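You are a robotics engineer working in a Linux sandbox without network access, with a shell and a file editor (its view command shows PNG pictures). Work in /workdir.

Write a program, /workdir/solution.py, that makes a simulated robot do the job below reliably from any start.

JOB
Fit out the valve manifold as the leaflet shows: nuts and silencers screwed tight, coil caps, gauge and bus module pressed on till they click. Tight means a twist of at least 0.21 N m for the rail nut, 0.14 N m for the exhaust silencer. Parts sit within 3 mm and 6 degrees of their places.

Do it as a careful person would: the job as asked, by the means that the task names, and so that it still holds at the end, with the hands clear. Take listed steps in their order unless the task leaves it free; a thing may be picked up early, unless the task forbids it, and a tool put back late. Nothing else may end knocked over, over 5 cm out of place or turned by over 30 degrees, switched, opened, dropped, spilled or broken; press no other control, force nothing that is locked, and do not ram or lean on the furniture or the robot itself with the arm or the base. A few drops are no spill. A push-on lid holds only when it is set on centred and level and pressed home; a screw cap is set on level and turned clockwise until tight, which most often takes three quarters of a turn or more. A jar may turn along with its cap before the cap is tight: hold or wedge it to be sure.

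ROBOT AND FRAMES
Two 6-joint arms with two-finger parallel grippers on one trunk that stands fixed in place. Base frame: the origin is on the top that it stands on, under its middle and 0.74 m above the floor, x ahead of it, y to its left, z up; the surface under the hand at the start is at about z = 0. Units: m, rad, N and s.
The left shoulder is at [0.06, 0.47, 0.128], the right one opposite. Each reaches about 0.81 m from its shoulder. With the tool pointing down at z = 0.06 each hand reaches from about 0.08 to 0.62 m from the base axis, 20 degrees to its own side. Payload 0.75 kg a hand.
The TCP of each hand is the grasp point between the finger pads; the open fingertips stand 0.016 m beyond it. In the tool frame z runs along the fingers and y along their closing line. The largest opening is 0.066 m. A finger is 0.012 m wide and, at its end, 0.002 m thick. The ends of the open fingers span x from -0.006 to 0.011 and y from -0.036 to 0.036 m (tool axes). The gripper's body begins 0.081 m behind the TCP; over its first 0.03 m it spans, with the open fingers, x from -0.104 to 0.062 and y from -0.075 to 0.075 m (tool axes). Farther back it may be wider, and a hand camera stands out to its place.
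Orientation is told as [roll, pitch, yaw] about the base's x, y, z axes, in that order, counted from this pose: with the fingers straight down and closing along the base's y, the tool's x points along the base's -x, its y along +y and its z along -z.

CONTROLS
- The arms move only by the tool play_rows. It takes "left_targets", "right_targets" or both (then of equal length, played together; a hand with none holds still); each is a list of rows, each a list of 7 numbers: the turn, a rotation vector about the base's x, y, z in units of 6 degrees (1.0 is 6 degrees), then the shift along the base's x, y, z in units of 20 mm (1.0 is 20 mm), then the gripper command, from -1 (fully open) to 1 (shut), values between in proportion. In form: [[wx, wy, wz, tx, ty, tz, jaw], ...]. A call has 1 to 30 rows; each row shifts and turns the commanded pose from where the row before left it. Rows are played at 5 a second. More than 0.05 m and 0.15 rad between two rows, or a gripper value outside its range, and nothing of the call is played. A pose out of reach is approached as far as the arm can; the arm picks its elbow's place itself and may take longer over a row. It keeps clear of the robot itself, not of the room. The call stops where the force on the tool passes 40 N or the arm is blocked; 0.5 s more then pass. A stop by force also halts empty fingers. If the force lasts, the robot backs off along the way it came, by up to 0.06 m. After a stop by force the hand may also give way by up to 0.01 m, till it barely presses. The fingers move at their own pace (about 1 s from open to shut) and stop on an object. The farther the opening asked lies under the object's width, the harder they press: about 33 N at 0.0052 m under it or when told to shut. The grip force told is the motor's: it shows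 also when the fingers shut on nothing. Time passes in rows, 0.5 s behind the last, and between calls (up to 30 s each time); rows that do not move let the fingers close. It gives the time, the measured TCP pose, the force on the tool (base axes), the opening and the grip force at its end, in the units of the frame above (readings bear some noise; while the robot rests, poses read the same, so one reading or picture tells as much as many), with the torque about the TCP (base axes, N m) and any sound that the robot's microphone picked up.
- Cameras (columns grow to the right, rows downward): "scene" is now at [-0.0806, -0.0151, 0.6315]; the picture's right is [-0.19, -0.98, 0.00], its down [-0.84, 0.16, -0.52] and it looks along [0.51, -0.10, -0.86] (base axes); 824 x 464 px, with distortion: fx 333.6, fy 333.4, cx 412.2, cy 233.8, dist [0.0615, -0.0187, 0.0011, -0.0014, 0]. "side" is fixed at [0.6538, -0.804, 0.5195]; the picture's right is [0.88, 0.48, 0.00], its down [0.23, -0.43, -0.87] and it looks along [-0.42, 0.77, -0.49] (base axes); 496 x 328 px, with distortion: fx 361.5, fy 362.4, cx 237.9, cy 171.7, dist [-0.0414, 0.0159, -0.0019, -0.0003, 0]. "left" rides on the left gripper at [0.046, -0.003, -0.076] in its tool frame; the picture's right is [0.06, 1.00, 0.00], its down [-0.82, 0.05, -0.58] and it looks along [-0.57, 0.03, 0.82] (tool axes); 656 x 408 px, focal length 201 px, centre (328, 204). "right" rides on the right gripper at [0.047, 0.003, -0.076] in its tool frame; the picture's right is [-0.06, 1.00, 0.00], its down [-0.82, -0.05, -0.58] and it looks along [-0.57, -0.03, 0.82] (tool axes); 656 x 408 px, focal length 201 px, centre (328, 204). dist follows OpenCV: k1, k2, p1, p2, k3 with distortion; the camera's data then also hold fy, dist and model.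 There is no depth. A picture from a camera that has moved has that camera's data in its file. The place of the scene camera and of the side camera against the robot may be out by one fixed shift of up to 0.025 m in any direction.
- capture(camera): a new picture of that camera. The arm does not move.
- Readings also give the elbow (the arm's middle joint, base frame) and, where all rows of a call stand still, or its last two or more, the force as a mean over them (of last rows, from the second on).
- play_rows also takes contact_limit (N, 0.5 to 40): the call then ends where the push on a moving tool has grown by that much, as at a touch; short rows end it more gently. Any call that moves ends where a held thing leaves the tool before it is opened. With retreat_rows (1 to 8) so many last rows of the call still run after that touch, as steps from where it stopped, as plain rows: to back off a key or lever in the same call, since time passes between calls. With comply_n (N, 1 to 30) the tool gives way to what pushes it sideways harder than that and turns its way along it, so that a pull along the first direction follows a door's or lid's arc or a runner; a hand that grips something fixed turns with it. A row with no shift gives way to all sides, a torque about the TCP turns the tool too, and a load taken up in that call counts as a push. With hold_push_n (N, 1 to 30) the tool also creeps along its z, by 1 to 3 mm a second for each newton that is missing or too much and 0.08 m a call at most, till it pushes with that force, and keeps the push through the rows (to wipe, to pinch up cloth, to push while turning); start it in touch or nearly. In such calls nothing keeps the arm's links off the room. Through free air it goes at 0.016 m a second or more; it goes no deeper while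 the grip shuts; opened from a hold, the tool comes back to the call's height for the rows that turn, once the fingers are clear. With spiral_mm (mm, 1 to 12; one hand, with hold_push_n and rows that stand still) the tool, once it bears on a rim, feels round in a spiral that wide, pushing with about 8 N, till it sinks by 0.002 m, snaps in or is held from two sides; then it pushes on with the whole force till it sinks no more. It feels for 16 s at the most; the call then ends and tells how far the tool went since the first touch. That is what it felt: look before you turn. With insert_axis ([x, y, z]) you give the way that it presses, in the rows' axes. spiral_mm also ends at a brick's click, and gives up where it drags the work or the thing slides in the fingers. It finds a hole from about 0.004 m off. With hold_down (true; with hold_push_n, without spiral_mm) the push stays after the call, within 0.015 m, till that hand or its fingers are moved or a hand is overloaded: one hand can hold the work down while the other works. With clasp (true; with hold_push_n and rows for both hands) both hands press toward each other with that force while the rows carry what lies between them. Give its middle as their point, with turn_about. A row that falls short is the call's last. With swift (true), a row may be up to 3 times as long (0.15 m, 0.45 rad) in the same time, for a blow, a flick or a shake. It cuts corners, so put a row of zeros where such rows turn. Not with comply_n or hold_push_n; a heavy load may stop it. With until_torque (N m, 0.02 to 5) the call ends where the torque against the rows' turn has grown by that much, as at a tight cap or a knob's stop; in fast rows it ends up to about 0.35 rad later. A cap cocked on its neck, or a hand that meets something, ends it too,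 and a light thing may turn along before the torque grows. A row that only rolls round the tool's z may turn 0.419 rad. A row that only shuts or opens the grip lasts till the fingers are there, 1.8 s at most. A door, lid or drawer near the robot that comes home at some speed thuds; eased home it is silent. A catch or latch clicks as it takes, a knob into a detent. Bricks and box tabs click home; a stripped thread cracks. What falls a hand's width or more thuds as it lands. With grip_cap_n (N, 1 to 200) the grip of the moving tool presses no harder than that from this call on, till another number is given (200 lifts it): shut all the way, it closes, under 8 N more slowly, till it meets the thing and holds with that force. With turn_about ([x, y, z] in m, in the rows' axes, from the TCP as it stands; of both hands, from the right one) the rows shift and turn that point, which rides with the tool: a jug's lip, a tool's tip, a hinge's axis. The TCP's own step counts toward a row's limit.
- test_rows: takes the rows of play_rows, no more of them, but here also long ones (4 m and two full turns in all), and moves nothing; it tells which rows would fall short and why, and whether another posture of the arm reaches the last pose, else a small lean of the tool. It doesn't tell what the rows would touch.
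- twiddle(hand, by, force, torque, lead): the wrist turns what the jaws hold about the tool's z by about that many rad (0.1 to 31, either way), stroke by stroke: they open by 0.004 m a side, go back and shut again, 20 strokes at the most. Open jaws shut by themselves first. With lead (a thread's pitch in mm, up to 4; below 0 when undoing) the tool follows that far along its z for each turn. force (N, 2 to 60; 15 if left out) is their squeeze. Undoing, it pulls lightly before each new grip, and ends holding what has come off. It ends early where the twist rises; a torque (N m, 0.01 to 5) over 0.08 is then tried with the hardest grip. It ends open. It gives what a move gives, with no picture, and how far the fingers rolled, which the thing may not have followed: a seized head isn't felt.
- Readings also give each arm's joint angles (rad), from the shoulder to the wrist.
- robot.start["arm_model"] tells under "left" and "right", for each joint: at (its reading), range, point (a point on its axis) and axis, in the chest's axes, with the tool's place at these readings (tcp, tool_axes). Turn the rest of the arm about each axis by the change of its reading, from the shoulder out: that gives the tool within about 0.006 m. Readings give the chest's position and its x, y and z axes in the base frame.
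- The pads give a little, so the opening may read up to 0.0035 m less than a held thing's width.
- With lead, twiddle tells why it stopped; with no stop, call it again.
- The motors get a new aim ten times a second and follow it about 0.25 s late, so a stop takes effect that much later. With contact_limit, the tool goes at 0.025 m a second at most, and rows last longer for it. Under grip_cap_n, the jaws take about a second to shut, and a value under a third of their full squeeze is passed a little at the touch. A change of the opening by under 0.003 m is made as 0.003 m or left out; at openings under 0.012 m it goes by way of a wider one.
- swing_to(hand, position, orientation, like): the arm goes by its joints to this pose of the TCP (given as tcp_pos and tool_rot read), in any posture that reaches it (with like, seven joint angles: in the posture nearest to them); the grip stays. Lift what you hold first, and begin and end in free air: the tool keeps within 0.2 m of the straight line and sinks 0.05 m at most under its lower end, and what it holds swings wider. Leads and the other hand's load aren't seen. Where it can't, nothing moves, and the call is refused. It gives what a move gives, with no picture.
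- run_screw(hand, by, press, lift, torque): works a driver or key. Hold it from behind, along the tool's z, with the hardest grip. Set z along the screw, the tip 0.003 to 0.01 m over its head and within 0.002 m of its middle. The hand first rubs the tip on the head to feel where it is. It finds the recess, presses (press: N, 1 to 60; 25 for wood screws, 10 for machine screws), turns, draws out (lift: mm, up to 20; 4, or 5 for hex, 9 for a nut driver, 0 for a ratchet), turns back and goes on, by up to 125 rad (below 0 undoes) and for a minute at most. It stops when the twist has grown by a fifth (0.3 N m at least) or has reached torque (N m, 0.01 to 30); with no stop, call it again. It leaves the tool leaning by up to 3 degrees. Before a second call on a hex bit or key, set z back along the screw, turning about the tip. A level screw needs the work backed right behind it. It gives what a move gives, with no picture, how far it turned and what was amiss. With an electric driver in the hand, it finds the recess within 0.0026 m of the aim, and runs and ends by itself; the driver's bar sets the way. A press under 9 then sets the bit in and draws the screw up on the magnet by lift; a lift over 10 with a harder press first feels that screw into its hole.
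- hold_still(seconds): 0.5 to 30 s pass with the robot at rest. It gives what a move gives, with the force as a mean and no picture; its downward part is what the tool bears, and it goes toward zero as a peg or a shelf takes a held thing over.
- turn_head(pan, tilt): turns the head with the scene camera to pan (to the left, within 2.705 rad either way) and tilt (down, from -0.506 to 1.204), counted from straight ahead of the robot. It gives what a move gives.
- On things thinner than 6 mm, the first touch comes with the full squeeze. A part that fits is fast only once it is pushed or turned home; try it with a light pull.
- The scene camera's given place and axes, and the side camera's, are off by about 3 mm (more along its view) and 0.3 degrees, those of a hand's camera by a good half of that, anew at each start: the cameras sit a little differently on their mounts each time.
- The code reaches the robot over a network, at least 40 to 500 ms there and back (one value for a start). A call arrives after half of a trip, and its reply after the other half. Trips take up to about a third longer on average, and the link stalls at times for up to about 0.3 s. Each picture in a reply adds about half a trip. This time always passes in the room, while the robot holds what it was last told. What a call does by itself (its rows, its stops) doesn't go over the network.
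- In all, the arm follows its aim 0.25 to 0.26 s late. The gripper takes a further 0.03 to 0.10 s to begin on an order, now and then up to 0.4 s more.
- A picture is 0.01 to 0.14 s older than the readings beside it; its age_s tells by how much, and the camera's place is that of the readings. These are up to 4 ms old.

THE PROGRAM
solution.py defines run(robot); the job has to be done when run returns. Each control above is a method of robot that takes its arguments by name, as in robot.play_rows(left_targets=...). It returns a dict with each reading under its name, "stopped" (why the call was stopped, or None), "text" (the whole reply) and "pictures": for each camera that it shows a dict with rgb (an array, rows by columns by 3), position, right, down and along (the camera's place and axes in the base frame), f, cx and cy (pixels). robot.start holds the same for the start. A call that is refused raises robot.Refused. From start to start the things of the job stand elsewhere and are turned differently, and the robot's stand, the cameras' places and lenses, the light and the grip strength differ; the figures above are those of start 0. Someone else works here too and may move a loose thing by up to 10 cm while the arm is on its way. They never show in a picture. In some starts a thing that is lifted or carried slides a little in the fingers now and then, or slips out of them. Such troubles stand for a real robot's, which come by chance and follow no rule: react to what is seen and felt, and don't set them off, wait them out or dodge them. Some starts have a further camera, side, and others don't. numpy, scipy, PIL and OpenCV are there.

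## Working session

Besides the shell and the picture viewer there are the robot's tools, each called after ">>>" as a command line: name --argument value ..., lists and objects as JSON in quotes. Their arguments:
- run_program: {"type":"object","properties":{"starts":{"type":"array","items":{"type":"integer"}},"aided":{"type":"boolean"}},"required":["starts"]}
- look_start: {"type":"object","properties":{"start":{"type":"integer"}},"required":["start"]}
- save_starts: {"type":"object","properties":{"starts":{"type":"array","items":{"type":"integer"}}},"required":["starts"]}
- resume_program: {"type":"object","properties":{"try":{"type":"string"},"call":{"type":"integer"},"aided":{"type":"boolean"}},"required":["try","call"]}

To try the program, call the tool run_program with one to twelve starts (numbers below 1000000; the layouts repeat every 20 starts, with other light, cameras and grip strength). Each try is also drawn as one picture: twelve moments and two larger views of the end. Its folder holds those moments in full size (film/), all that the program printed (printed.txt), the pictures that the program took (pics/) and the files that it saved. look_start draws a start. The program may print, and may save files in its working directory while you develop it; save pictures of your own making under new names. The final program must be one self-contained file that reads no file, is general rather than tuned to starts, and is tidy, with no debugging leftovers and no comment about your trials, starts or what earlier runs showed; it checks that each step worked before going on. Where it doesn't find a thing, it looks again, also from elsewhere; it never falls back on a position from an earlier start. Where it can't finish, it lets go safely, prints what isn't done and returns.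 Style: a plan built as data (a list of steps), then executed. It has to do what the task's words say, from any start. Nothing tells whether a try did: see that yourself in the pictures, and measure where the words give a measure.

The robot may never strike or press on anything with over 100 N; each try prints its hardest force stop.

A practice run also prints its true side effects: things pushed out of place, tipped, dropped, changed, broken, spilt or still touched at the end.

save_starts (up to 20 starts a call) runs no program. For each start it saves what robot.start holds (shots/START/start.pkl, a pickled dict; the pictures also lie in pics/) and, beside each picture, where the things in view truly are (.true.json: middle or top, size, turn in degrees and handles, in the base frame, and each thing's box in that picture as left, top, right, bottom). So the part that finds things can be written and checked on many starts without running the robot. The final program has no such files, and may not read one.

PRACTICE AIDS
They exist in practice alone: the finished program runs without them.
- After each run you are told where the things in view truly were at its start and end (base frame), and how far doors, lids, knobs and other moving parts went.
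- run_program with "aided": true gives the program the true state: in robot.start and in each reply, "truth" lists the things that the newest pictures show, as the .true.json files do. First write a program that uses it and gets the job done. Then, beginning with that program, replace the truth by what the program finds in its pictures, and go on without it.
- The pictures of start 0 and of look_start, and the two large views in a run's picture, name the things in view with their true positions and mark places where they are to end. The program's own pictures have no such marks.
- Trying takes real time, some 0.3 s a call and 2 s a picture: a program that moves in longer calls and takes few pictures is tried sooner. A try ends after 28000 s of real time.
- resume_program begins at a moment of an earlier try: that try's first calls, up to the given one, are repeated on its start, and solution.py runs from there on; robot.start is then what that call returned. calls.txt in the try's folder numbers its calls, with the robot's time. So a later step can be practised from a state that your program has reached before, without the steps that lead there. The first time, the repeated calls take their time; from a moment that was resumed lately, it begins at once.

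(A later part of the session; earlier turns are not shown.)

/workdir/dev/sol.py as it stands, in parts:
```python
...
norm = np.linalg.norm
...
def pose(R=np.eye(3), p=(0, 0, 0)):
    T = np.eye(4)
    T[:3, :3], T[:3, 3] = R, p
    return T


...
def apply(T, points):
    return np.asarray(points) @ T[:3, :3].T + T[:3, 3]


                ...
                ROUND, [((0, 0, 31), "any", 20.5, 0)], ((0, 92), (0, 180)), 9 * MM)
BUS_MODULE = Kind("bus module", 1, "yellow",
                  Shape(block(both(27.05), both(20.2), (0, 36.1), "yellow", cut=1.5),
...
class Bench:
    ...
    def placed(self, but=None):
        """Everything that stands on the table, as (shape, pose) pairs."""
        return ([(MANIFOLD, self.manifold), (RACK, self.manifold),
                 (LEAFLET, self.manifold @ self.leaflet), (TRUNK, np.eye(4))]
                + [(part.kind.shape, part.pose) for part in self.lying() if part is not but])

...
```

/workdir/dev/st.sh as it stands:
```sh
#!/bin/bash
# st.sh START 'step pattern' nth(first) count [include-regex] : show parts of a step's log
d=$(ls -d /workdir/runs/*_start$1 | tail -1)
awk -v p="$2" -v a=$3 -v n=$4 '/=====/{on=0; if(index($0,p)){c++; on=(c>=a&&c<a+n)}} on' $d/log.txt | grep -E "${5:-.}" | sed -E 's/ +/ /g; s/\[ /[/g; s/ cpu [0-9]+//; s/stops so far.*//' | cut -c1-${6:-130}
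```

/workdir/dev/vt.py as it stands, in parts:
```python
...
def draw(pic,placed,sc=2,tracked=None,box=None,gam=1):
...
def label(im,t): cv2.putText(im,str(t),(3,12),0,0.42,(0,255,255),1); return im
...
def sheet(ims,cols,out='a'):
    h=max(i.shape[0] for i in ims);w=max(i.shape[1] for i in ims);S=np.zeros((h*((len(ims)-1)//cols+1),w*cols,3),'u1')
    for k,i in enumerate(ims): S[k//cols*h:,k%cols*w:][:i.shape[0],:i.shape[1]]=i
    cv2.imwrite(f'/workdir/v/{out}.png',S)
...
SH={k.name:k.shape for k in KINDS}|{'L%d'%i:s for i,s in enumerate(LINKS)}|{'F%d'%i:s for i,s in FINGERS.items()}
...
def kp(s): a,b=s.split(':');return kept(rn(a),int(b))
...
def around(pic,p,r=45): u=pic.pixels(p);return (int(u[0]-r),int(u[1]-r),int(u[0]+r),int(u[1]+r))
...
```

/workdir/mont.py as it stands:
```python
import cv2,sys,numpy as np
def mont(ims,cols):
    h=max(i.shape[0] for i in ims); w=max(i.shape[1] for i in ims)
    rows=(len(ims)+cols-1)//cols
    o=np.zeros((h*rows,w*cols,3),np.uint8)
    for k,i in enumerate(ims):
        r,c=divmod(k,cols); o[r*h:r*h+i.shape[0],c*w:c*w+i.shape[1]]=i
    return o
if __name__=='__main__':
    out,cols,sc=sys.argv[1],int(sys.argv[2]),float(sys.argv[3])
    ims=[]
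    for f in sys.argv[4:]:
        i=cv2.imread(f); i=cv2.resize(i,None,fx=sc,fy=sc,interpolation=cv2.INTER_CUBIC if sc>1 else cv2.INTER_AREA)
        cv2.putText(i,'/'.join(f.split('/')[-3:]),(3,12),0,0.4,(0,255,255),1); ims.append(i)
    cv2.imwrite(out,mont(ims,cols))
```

View /workdir/v/a.png

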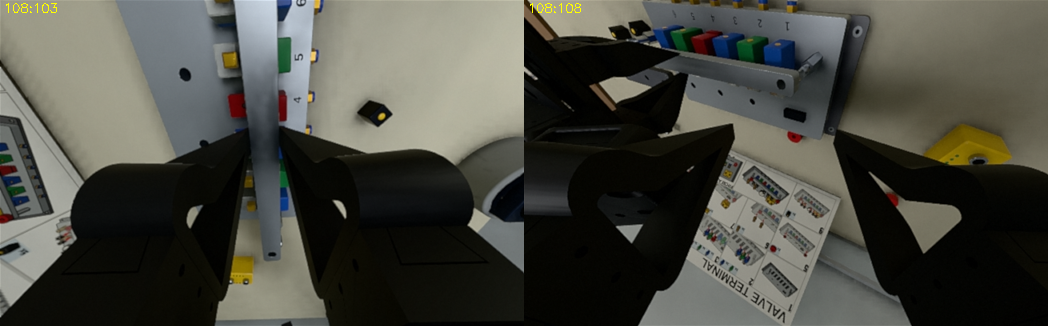

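```bash
cd /workdir && dev/st.sh 113 'station 3' 2 6 'blue|choose|silencer' 125 | grep -v "^set on" | cut -c1-125; echo; dev/st.sh 114 'press on bus' 2 4 'bus|choose|load sup' 125 | grep -v "^press" | sed -E 's/ load sup (.*) ext.*/\1/; s/bus module //; s/None//' | tr '\n' '|' | cut -c1-3300; cd dev; cat > t54.py <<'E'
from vt import *
# t54.py x,y,z radius cols start:n,n,n : crops around a point, with outlines
p=np.array(eval(sys.argv[1]));ims=[]
for a in sys.argv[4:]:
  for n in a.split(':')[1].split(','):
    pic=kp(a.split(':')[0].lstrip('-')+':'+n);pl=pic.b.placed();q=p
    if pic.d.get('load'): pic.riders=pic.riders[:2];pl.append((SH[pic.d['load']],pic.d['tool']@pic.d['hold']));q=apply(pl[-1][1],pl[-1][0].middle)
    r=int(pic.focal[0]*float(sys.argv[2])/norm(q-pic.pose[:3,3]));ims.append(label(draw(pic,[] if a[0]=='-' else pl,105/r,tracked=range(4,len(pl)),box=around(pic,q,r)),pic.name))
sheet(ims,int(sys.argv[3]))
E
python t54.py .17,.04,.02 .06 6 113:38,39,40,41,42,43,44,45
```

```text
===== set on blue valve (station 3)
 choose left cost 1.8 station 3 [98.7 36.5 -1.2] slant 8
 check blue valve 0.84 d=0.14 [98.9 36.9 -1.4] moved [0.2 0.3 -0.2] lean 0
 check exhaust silencer 0.83 d=0.19 [200.3 7.8 -0.8] moved [-0.3 -0.1 -0.2] lean 0
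TROUBLE the blue valve slipped out of the fingers
===== set on blue valve (station 3)
 locate blue valve 0.34 r[0.5 1.2 -0.6] t[-0.7 1.5 0.3] ([0.265, 0.085, 0.047], -90.0, 0, [0.028, 0.066])
 check exhaust silencer 0.96 d=0.21 [187.4 -5. 12.4] moved [-12.9 -12.8 13.2] lean 94
 found blue valve 0.86 [193.4 31.1 19.8] lean 92
 choose right cost 4.3 the table [257.2 -13.6 27.1] slant 3
 check blue valve 0.37 d=0.14 [258.8 -18. 27. ] moved [1.4 -3.8 -0.2] lean 89
 check exhaust silencer 0.94 d=0.17 [187.5 -5.8 11.4] moved [-0.2 -0.2 -1.2] lean 93
 found blue valve 0.66 [246.9 -67.8 55.6] lean 94
TROUBLE the blue valve is not where it was
===== set on blue valve (station 3)
 choose right cost 6.9 station 3 [246.9 -67.8 55.6] slant 53
 check blue valve 0.57 d=0.14 [279.9 -89.5 61.2] moved [33.4 -21.8 5.8] lean 96
 check blue valve 0.57 d=0.12 [267.1 -11.4 65.3] moved [-12.9 78. 4.1] lean 155
TROUBLE the blue valve can't be gripped as planned
===== set on blue valve (station 3)
 choose right cost 6.7 the table [267.1 -11.4 65.3] slant 51
 check blue valve 0.58 d=0.13 [298.5 -49.3 25.8] moved [31. -37.8 -39.6] lean 91
 check exhaust silencer 0.87 d=0.20 [188.6 -5.9 12.7] moved [1. -0.1 1.3] lean 94
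 check blue valve 0.73 d=0.15 [254.6 -47. 25.9] moved [-43.8 2.3 -0.1] lean 87
 check blue valve 0.56 d=0.14 [254.6 -25.1 23.9] moved [-0. 21.9 -2. ] lean 85
 check exhaust silencer 0.92 d=0.18 [187.9 -5.9 12.2] moved [-0.6 -0.1 -0.6] lean 94
TROUBLE the blue valve can't be gripped as planned
===== set on blue valve (station 3)
 choose right cost 9.7 the table [193.7 30.6 20.1] slant 15
 check blue valve 0.89 d=0.14 [193.7 29.9 21.6] moved [0. -0.7 1.5] lean 92
 check blue valve 0.76 d=0.16 [277.8 -32.6 -0.2] moved [23.1 -7.4 -24. ] lean 0
TROUBLE the fingers missed the blue valve

===== press on (the connector)| locate 0.05 r[-0.9 -0.6 -1.7] t[-0.1 -0.3 0.5] | found 0.75 [332.7 242.6 44.3] lean 179| check 0.62 d=0.17 [330.6 249.5 45.6] moved [-2.1 6.9 1.3] lean 178| choose left cost 7.6 the table [330.6 249.5 45.6] slant 43| check 0.66 d=0.14 [337.3 245. 44.1] moved [6.7 -4.4 -1.5] lean 177|0.68>0.68|0.67>0.67|0.68>0.68| locate 0.26 r[-1.7 -2.8 -0.1] t[-0.8 -0.1 -1.6] | check 0.52 d=0.12 [364.8 254.1 29.1] moved [1.8 -4.7 0.5] lean 89| found 0.78 [385.7 233.8 24.3] lean 90| choose left cost 4.0 the connector [385.7 233.8 24.3] slant 60| check 0.68 d=0.11 [382.9 275. 28.5] moved [-2.8 41.2 4.2] lean 88| check 0.74 d=0.12 [384.1 270.5 28.9] moved [1.1 -4.4 0.4] lean 89|TROUBLE the fingers missed the bus module|===== press on (the connector)| choose left cost 5.5 the connector [384.1 270.5 28.9] slant 44| check 0.81 d=0.12 [386.1 234.3 28.2] moved [2. -36.3 -0.7] lean 90| check 0.74 d=0.14 [385.6 233.4 29.1] moved [-0.5 -0.9 0.9] lean 93|0.64>0.64|0.63>0.63|0.68>0.68|0.64>0.64| lowered False r[-0.7 1.2 0.3] t[-2.4 -2.1 18.1] |0.62>0.62|0.63>0.63|0.64>0.64|0.60>0.60| lowered False r[-0.5 1.2 0.3] t[-2.8 -1.6 18.3] |0.62>0.62| lowered False r[-0.5 0.4 1.8] t[-4.6 -7.7 17.9]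 |0.69>0.69|0.62>0.62|0.59>0.59|0.63>0.63| lowered False r[-0.5 1.2 0.4] t[-2.6 -1.4 18.4] |0.62>0.62| lowered False r[-0.1 0.8 -0.3] t[2.3 4.1 18. ] |0.63>0.63|0.66>0.66|0.66>0.66|0.67>0.67| lowered False r[-0.5 1.2 0.4] t[-2.9 -1.7 19. ] |0.71>0.71|0.64>0.64|0.63>0.63|0.60>0.60| lowered False r[-0.1 1. 0.7] t[-2.4 -1.9 18. ] |0.47>0.66| lowered False r[0. 0.9 1.4] t[-9.4 8.4 18.2] |0.70>0.70|0.67>0.67|0.57>0.57|0.56>0.56| lowered False r[-0.2 1.3 0.5] t[-3.2 -1.6 18.3] |0.58>0.58| lowered False r[0.3 0.7 0.3] t[5.3 -6. 17.9] |TROUBLE the does not go into the connector|===== press on (the connector)|0.61>0.61|0.59>0.59|0.60>0.68| locate 0.56 r[0. -0.9 -0.6] t[0.1 0.1 0.7] | locate 0.05 r[-1.1 -1. -2. ] t[0. 0.1 0.2] | choose left cost 0.3 the connector [381.6 257.9 5.8] slant 0| check 0.95 d=0.13 [381.8 257. 43.6] moved [0.3 -0.8 37.8] lean 179|TROUBLE the can't be gripped as planned|===== press on (the connector)| choose left cost 7.5 the table [381.8 257. 43.6] slant 60| check 0.93 d=0.11 [381.4 258.1 42.3] moved [-0.4 1. -1.3] lean 180|0.64>0.64|0.64>0.73|0.72>0.72| locate 0.70 r[-0.3 -1.6 2.2] t[0.3 -1.3 -0. ] | choose left cost 4.2 the connector [398.3 258.3 30.7] slant 47| check 0.61 d=0.11 [395.1 260.3 29. ] moved [-3.2 2. -1.7] lean 91|1.00>1.00|1.00>1.00|1.00>1.00|1.00>1.00| lowered True r[0. -0.2 0.1] t[0.1 0.3 4.6] | locate 0.15 r[-1.9 6.2 -0.6] t[-5.6 -0.5 9.8] | check 0.96 d=0.14 [379.6 102.8 29.1] moved [-1.3 -17.5 13.2] lean 3|
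```

View /workdir/v/a.png

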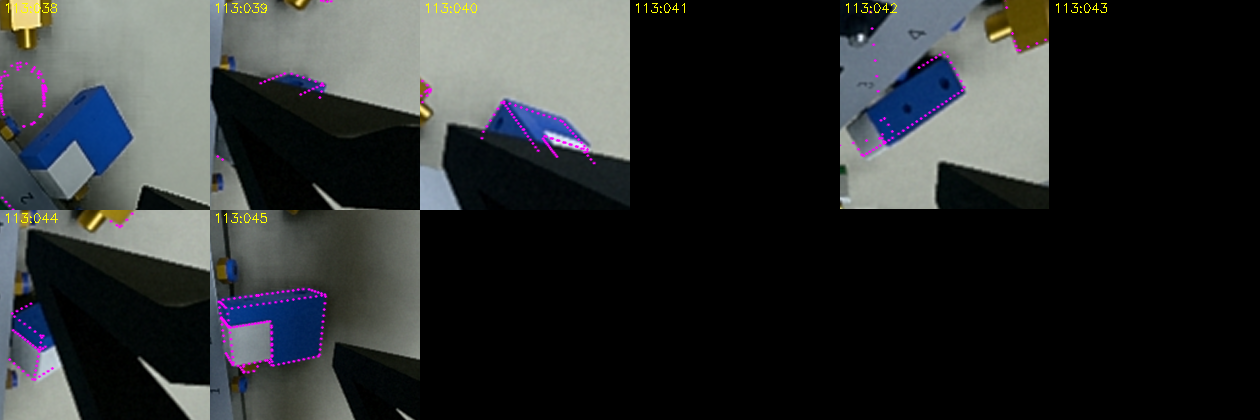

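```bash
cd /workdir && ls && wc -l src/*.py
```

```text
bak
build.py
crop.py
dev
mont.py
pics
runs
shots
solution.py
src
start0
v
   104 src/a_geometry.py
   150 src/b_solids.py
   194 src/c_shapes.py
   350 src/d_vision.py
   324 src/e_arm.py
   196 src/f_search.py
   240 src/g_bench.py
   184 src/h_grasp.py
   297 src/i_handling.py
   185 src/j_fitting.py
    71 src/k_plan.py
  2295 total
```

```bash
cd /workdir && cat src/i_handling.py
```

```text
# ------------------------------------------------------------------------------------ handling

def raised(T, height):
    return shift(z=height) @ T


class Handler:
    """Moves the arms about the bench: to look, to pick parts up and to bring them somewhere."""

    HEADROOM = 0.108
    # Views of the manifold for the calibration: (mm along it, distance, roll, tilt out, tilt aside).
    VIEWS = ((80, 0.24, -55, 5, 0), (70, 0.19, -140, 10, 0), (90, 0.19, -40, 0, 20),
             (50, 0.19, 40, 25, 0), (80, 0.19, 125, 10, -15))

    def __init__(self, robot):
        self.robot = robot
        self.arms = [Arm(robot, name) for name in SHOULDERS]
        self.bench = None

    def get_bearings(self):
        """Finds the manifold, calibrates both arms against it and surveys the table."""
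        for arm in self.arms:
            arm.follow(arm.route(arm.tool, self.parking(arm), 0.2))
        data = self.robot.capture(camera="scene")["pictures"]["scene"]
        manifold = find_manifold(Picture(data))
        if manifold is None:
            raise Trouble("the manifold is not in sight")
        self.bench = Bench(self.arms, manifold, find_leaflet(Picture(data), manifold))
        for arm in self.arms:
            arm.elbow_room = 0.17 + manifold[1, 3] * np.sign(arm.shoulder[1])
            self.calibrate(arm)
        picture = self.bench.overview(self.robot.capture(camera="scene")["pictures"]["scene"])
        self.bench.leaflet = inverse(self.bench.manifold) @ find_leaflet(picture, self.bench.manifold)
        self.bench.survey(picture)

    def calibrate(self, arm):
        side = np.sign(arm.shoulder[1])
        for along, distance, roll, *tilt in self.VIEWS:
            target = apply(self.bench.manifold, [-side * along * MM, 0, DECK * MM])
            T = arm.viewpoint(target, distance, side * roll * DEG, np.array(tilt) * DEG)
            self.travel(arm, arm.eased(raised(T, max(0.125 - T[2, 3], 0))))
            self.bench.look(arm)
        self.park(arm)

    @staticmethod
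    def parking(arm):
        return pose(DOWNWARD, arm.shoulder * [1, 0.95, 0] + [0.3, 0, 0.25])

    def park(self, arm):
        if norm(arm.tool[:3, 3] - self.parking(arm)[:3, 3]) > 0.05:
            self.travel(arm, self.parking(arm))

    def stand_clear(self):
        for arm in self.arms if self.bench else ():
            self.park(arm)

    def in_the_way_of(self, arm):
        """What an arm has to keep clear of; the other arm makes room unless it holds something."""
        return self.bench.obstacles() + [
            pair for other in self.arms if other is not arm and other.load
            for pair in [*other.body(), (other.load.kind.shape, other.tool @ other.hold)]]

    def travel(self, arm, goal):
        """Takes a hand, with its load, over everything on the table to a pose."""
        for other in self.arms:
            if other is not arm and not other.load and norm(goal - self.parking(arm)) > 0:
                self.park(other)
        start, placed = arm.tool, self.in_the_way_of(arm)
        load = apply(arm.hold, arm.load.kind.shape.corners) if arm.load else HAND_POINTS[:6]
        height = self.HEADROOM + max(-(load @ T[2, :3]).min() for T in (start, goal))

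        def gap(path):
            return min(min(hand_gap(T, arm.jaw, placed), gap_to(apply(T, load), placed)) for T in path)

        wanted = min(12 * MM, gap([start, goal]) - 2 * MM)
        ways = [arm.route(start, goal, height + extra, inset)
                for extra in (0, 0.08) for inset in (0, 0.12)]
        if norm(twist_between(start, goal) / np.repeat([1.0, 0.05], 3)) < 1:
            ways.insert(0, arm.sweep(start, goal))
        way = next((way for way in ways if gap(way) > wanted), None) or max(ways, key=gap)
        if not arm.follow(way):
            arm.relax()
            raise Trouble(f"the {arm.name} arm was stopped on its way")

    def view(self, target, distance=0.17):
        """A picture of a point from the free hand that gets there more easily, or None."""
        options = [(arm, arm.viewpoint(target, distance, roll * DEG, (tilt * DEG, 0)), tilt)
                   for arm in self.arms if not arm.load for roll in range(-120, 121, 60)
                   for tilt in range(-30, 61, 15)]
        options.sort(key=lambda o: o[0].strain(o[1]) + abs(o[2]) / 30 + 0.1 * norm(o[1] - o[0].tool))
        for arm, T, _ in options:
            if arm.strain(T) < 1 and hand_gap(T, WIDEST, self.in_the_way_of(arm)) > 0.025:
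                self.travel(arm, T)
                arm.set_jaw(WIDEST)
                return self.bench.look(arm)
        return None

    def survey_near(self, target, distance=0.17):
        picture = self.view(target, distance)
        if picture:
            self.bench.survey(picture, within=1.5 * distance)

    def survey_all(self, camera):
        self.stand_clear()
        self.bench.survey(self.bench.overview(self.robot.capture(camera=camera)["pictures"][camera]))

    def surveys(self, kind):
        """Surveys one place after another, the likeliest first, and pauses after each."""
        bench = self.bench
        last = bench.manifold[:3, 3]
        for part in [part for part in bench.ruled_out if part.kind is kind][-1:]:
            last = part.middle * [1, 1, 0]
            yield self.survey_near(last, 0.23)
        for camera in sorted({"scene", "side"} & set(self.robot.start["pictures"])):
            yield self.survey_all(camera)
        for part in bench.loose():
            alike = part.kind.colour in LOOKALIKES.get(kind.colour, [kind.colour])
            if alike and part.seen_from > bench.CLOSE:
                yield self.survey_near(part.middle)
        grid = np.mgrid[-0.48:0.49:0.16, -0.18:0.19:0.18, 0:1].reshape(3, -1).T
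        for target in sorted(apply(bench.manifold, grid), key=lambda point: norm(point - last)):
            yield self.survey_near(target, 0.23)

    def search(self, kind):
        """Looks about till all parts of a kind are known; those that turn up are seen from near."""
        bench, known = self.bench, list(self.bench.parts)
        for _ in self.surveys(kind) if bench.missing(kind) else ():
            for part in bench.loose(kind):
                if part not in known and part.seen_from > bench.CLOSE:
                    self.survey_near(part.middle)
            if not bench.missing(kind):
                return

    def choose(self, seat):
        """The loose part that is best taken to a seat, and the first grasp of it."""
        bench = self.bench
        self.search(seat.kind)

        def effort(planner):
            grasp = planner.grasp(planner.part.pose, [seat])
            in_the_way = gap_to(planner.part.middle[None], bench.placed()[:1]) < 0.03
            return not (in_the_way and planner.part.middle[2] > DECK * MM), grasp.cost if grasp else np.inf

        for planner in sorted((Planner(bench, part) for part in bench.loose(seat.kind)), key=effort):
            grasp = planner.first_move(seat)
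            if grasp:
                log('  choose', grasp.arm.name, 'cost %.1f' % grasp.cost, grasp.seat.name, planner.part.pose[:3, 3] / MM, 'slant %.0f' % (180 - lean(grasp.pick) / DEG))  # DEV
                return planner.part, grasp
        for part in bench.loose(seat.kind):
            bench.forget(part)
        raise Trouble(f"no {seat.kind.name} was found that can be gripped")

    def approach(self, part, grasp):
        """Brings a hand over a part and has a close look; gives the grasp as it then has to be."""
        bench, name = self.bench, part.kind.name
        for looks in range(5):
            arm = grasp.arm
            over = arm.eased(raised(grasp.pick, max(0.04, 0.075 - grasp.pick[2, 3])))
            miss = twist_between(arm.tool, over)
            if looks and norm(miss[3:]) < 0.015 and norm(miss[:3]) < 0.3:
                return grasp
            self.travel(arm, over)
            arm.set_jaw(max(grasp.pick_opening, 0.05))
            part.seen_from = 1.0
            bench.survey(bench.look(arm), within=0.22)
            if part in bench.parts and part.seen_from > bench.CLOSE:
                self.survey_near(part.middle)
            if part not in bench.parts:
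                raise Trouble(f"the {name} is not where it was")
            grasp = Planner(bench, part).grasp(part.pose, [grasp.seat])
            if grasp is None:
                raise Trouble(f"the {name} can't be gripped as planned")
        raise Trouble(f"the {name} can't be made out")

    def pick(self, part, grasp):
        """Picks a part up; gives the grasp that was used."""
        grasp = self.approach(part, grasp)
        arm, over = grasp.arm, grasp.arm.tool
        arm.set_jaw(grasp.pick_opening)
        arm.settle(raised(grasp.pick, min(0.026, over[2, 3] - grasp.pick[2, 3])), 1.5 * MM)
        arm.settle(grasp.pick, 0.9 * MM)
        log('  pick miss', twist_between(grasp.pick, arm.tool)[3:] / MM, 'cost %.1f' % grasp.cost)  # DEV
        miss = apply(inverse(arm.tool), grasp.pick[:3, 3])
        if norm(miss) < 4 * MM:
            arm.set_jaw(0)
            if abs(arm.opening + 1.5 * MM - grasp.width) < 4 * MM:
                arm.load, arm.hold = part, shift(*miss * [1, 0, 1]) @ grasp.hold
                return grasp
            arm.set_jaw(grasp.pick_opening)
        arm.move(over)
        part.missed_from += (grasp.pick,)
        self.bench.upset.add(part.kind)
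        raise Trouble(f"the fingers missed the {part.kind.name}")

    def sight_rail(self, arm):
        """Has the other hand look at an end of the rail, as the hand that holds it sees neither well."""
        T = arm.tool @ arm.hold
        end = max(apply(T, [[-0.1, 0, 0], [0.1, 0, 0]]), key=lambda p: norm(p - arm.shoulder))
        picture = self.view(end)
        if picture:
            freedom = np.kron(np.eye(2), T[:3, :3]) @ leeway((0.3, 0.3, 0.2), (5, 0.3, 0.7))
            others = self.bench.placed() + arm.body()
            fits = [refine(picture, RAIL.shape, T @ shift(x * MM), others, freedom)
                    for x in range(-20, 21, 4)]
            score, seen = max(fits, key=lambda fit: fit[0])
            log('  sight', np.array([f[0] for f in fits]) * 100, off(seen, T), truth_near(RAIL.name, T[:3, 3]), seen[:3, 3] / MM)  # DEV
            keep(picture, self.bench, arm)  # DEV
            if score > 0.6:
                arm.hold = inverse(arm.tool) @ seen

    def lower(self, arm, seat):
        """Brings the load over a seat and lowers it till it rests on something."""
        bench, shape = self.bench, seat.kind.shape
        foot = shape.corners[shape.corners[:, 2] < MM]

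        def at(height):
            return raised(bench.goal(seat), height) @ inverse(arm.hold)

        def look():
            bench.look(arm)
            if arm.strain(at(seat.entry)) > 1.5 or hand_gap(at(0), arm.opening, bench.obstacles()) < -3 * MM:
                raise Trouble(f"the {seat.kind.name} has shifted too far in the fingers")

        def miss():
            return apply(arm.tool @ arm.hold, foot) - apply(bench.goal(seat), foot)

        self.travel(arm, arm.eased(at(seat.entry + 18 * MM)))
        for height in (12, 7):
            look()
            arm.move(at(seat.entry + height * MM))
        look()
        if seat.kind is RAIL and seat.entry:
            self.sight_rail(arm)
        for height in np.geomspace(4, 1.2, 6 if seat.entry else 1):
            arm.move(at(seat.entry + height * MM))
            if norm(miss()[:, :2], axis=1).max() < 0.4 * MM + shape.radius / 400:
                break
        log('  hover', off(arm.tool @ arm.hold, bench.goal(seat)), 'slant %.0f' % (180 - lean(arm.tool) / DEG))  # DEV
        count = 2 + int((seat.entry - seat.rest) / (3 * MM))
        for height in np.linspace(seat.entry - MM, seat.rest - 2 * MM, count):
            moved = arm.move(at(height), free=False)
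            log('   down', off(arm.tool @ arm.hold, bench.goal(seat)), 'to %.1f' % (height / MM))  # DEV
            if not moved or miss()[:, 2].mean() > height + 3 * MM:
                break

    def is_in(self, arm, seat):
        """Looks whether the load has gone into a seat."""
        self.bench.look(arm, touching=True)
        log('  lowered', seat.kind.name, self.bench.sits(seat, arm.tool @ arm.hold), off(arm.tool @ arm.hold, self.bench.goal(seat)), truth_near(seat.kind.name, arm.tool[:3, 3]))  # DEV
        return self.bench.sits(seat, arm.tool @ arm.hold)

    def insert(self, arm, seat):
        """Puts the load into a seat, feeling round for the way in if it catches on the rim."""
        clicks = arm.clicks
        for width in (0, 3, 4, 0, 6, 8):
            self.lower(arm, seat)
            if not seat.entry or arm.clicks > clicks or self.is_in(arm, seat):
                return
            if width:
                arm.play([arm.row()] * 2, hold_push_n=6, spiral_mm=width, insert_axis=[0, 0, -1])
                if arm.clicks > clicks or self.is_in(arm, seat):
                    return
            arm.relax()
        raise Trouble(f"the {seat.kind.name} does not go into {seat.name}")

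    def withdraw(self, arm, opening):
        """Opens the fingers and lifts them clear."""
        arm.load = None
        arm.relax()
        arm.set_jaw(opening)
        near = raised(arm.tool, 0.02)
        arm.follow(straight(arm.tool, near, 0.01) + straight(near, arm.eased(raised(near, 0.025))))

    def let_go(self, arm, opening):
        """Leaves the load where it is and looks how it has come to rest."""
        part, part.pose = arm.load, arm.tool @ arm.hold
        self.withdraw(arm, opening)
        picture = self.bench.look(arm)
        if not self.bench.locate(picture, part):
            self.bench.check(picture, part)

    def recover(self):
        """Frees both hands after some trouble."""
        for arm in self.arms:
            if arm.dropped:
                arm.dropped.pose = arm.tool @ arm.hold
                self.bench.forget(arm.dropped)
                self.bench.upset.add(arm.dropped.kind)
                arm.dropped = None
                arm.relax()
                arm.move(arm.eased(raised(arm.tool, 0.04)))
            elif arm.load:
                seat, opening = Planner(self.bench, arm.load).spare_seat(arm)
                self.insert(arm, seat)
                self.let_go(arm, opening)
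```

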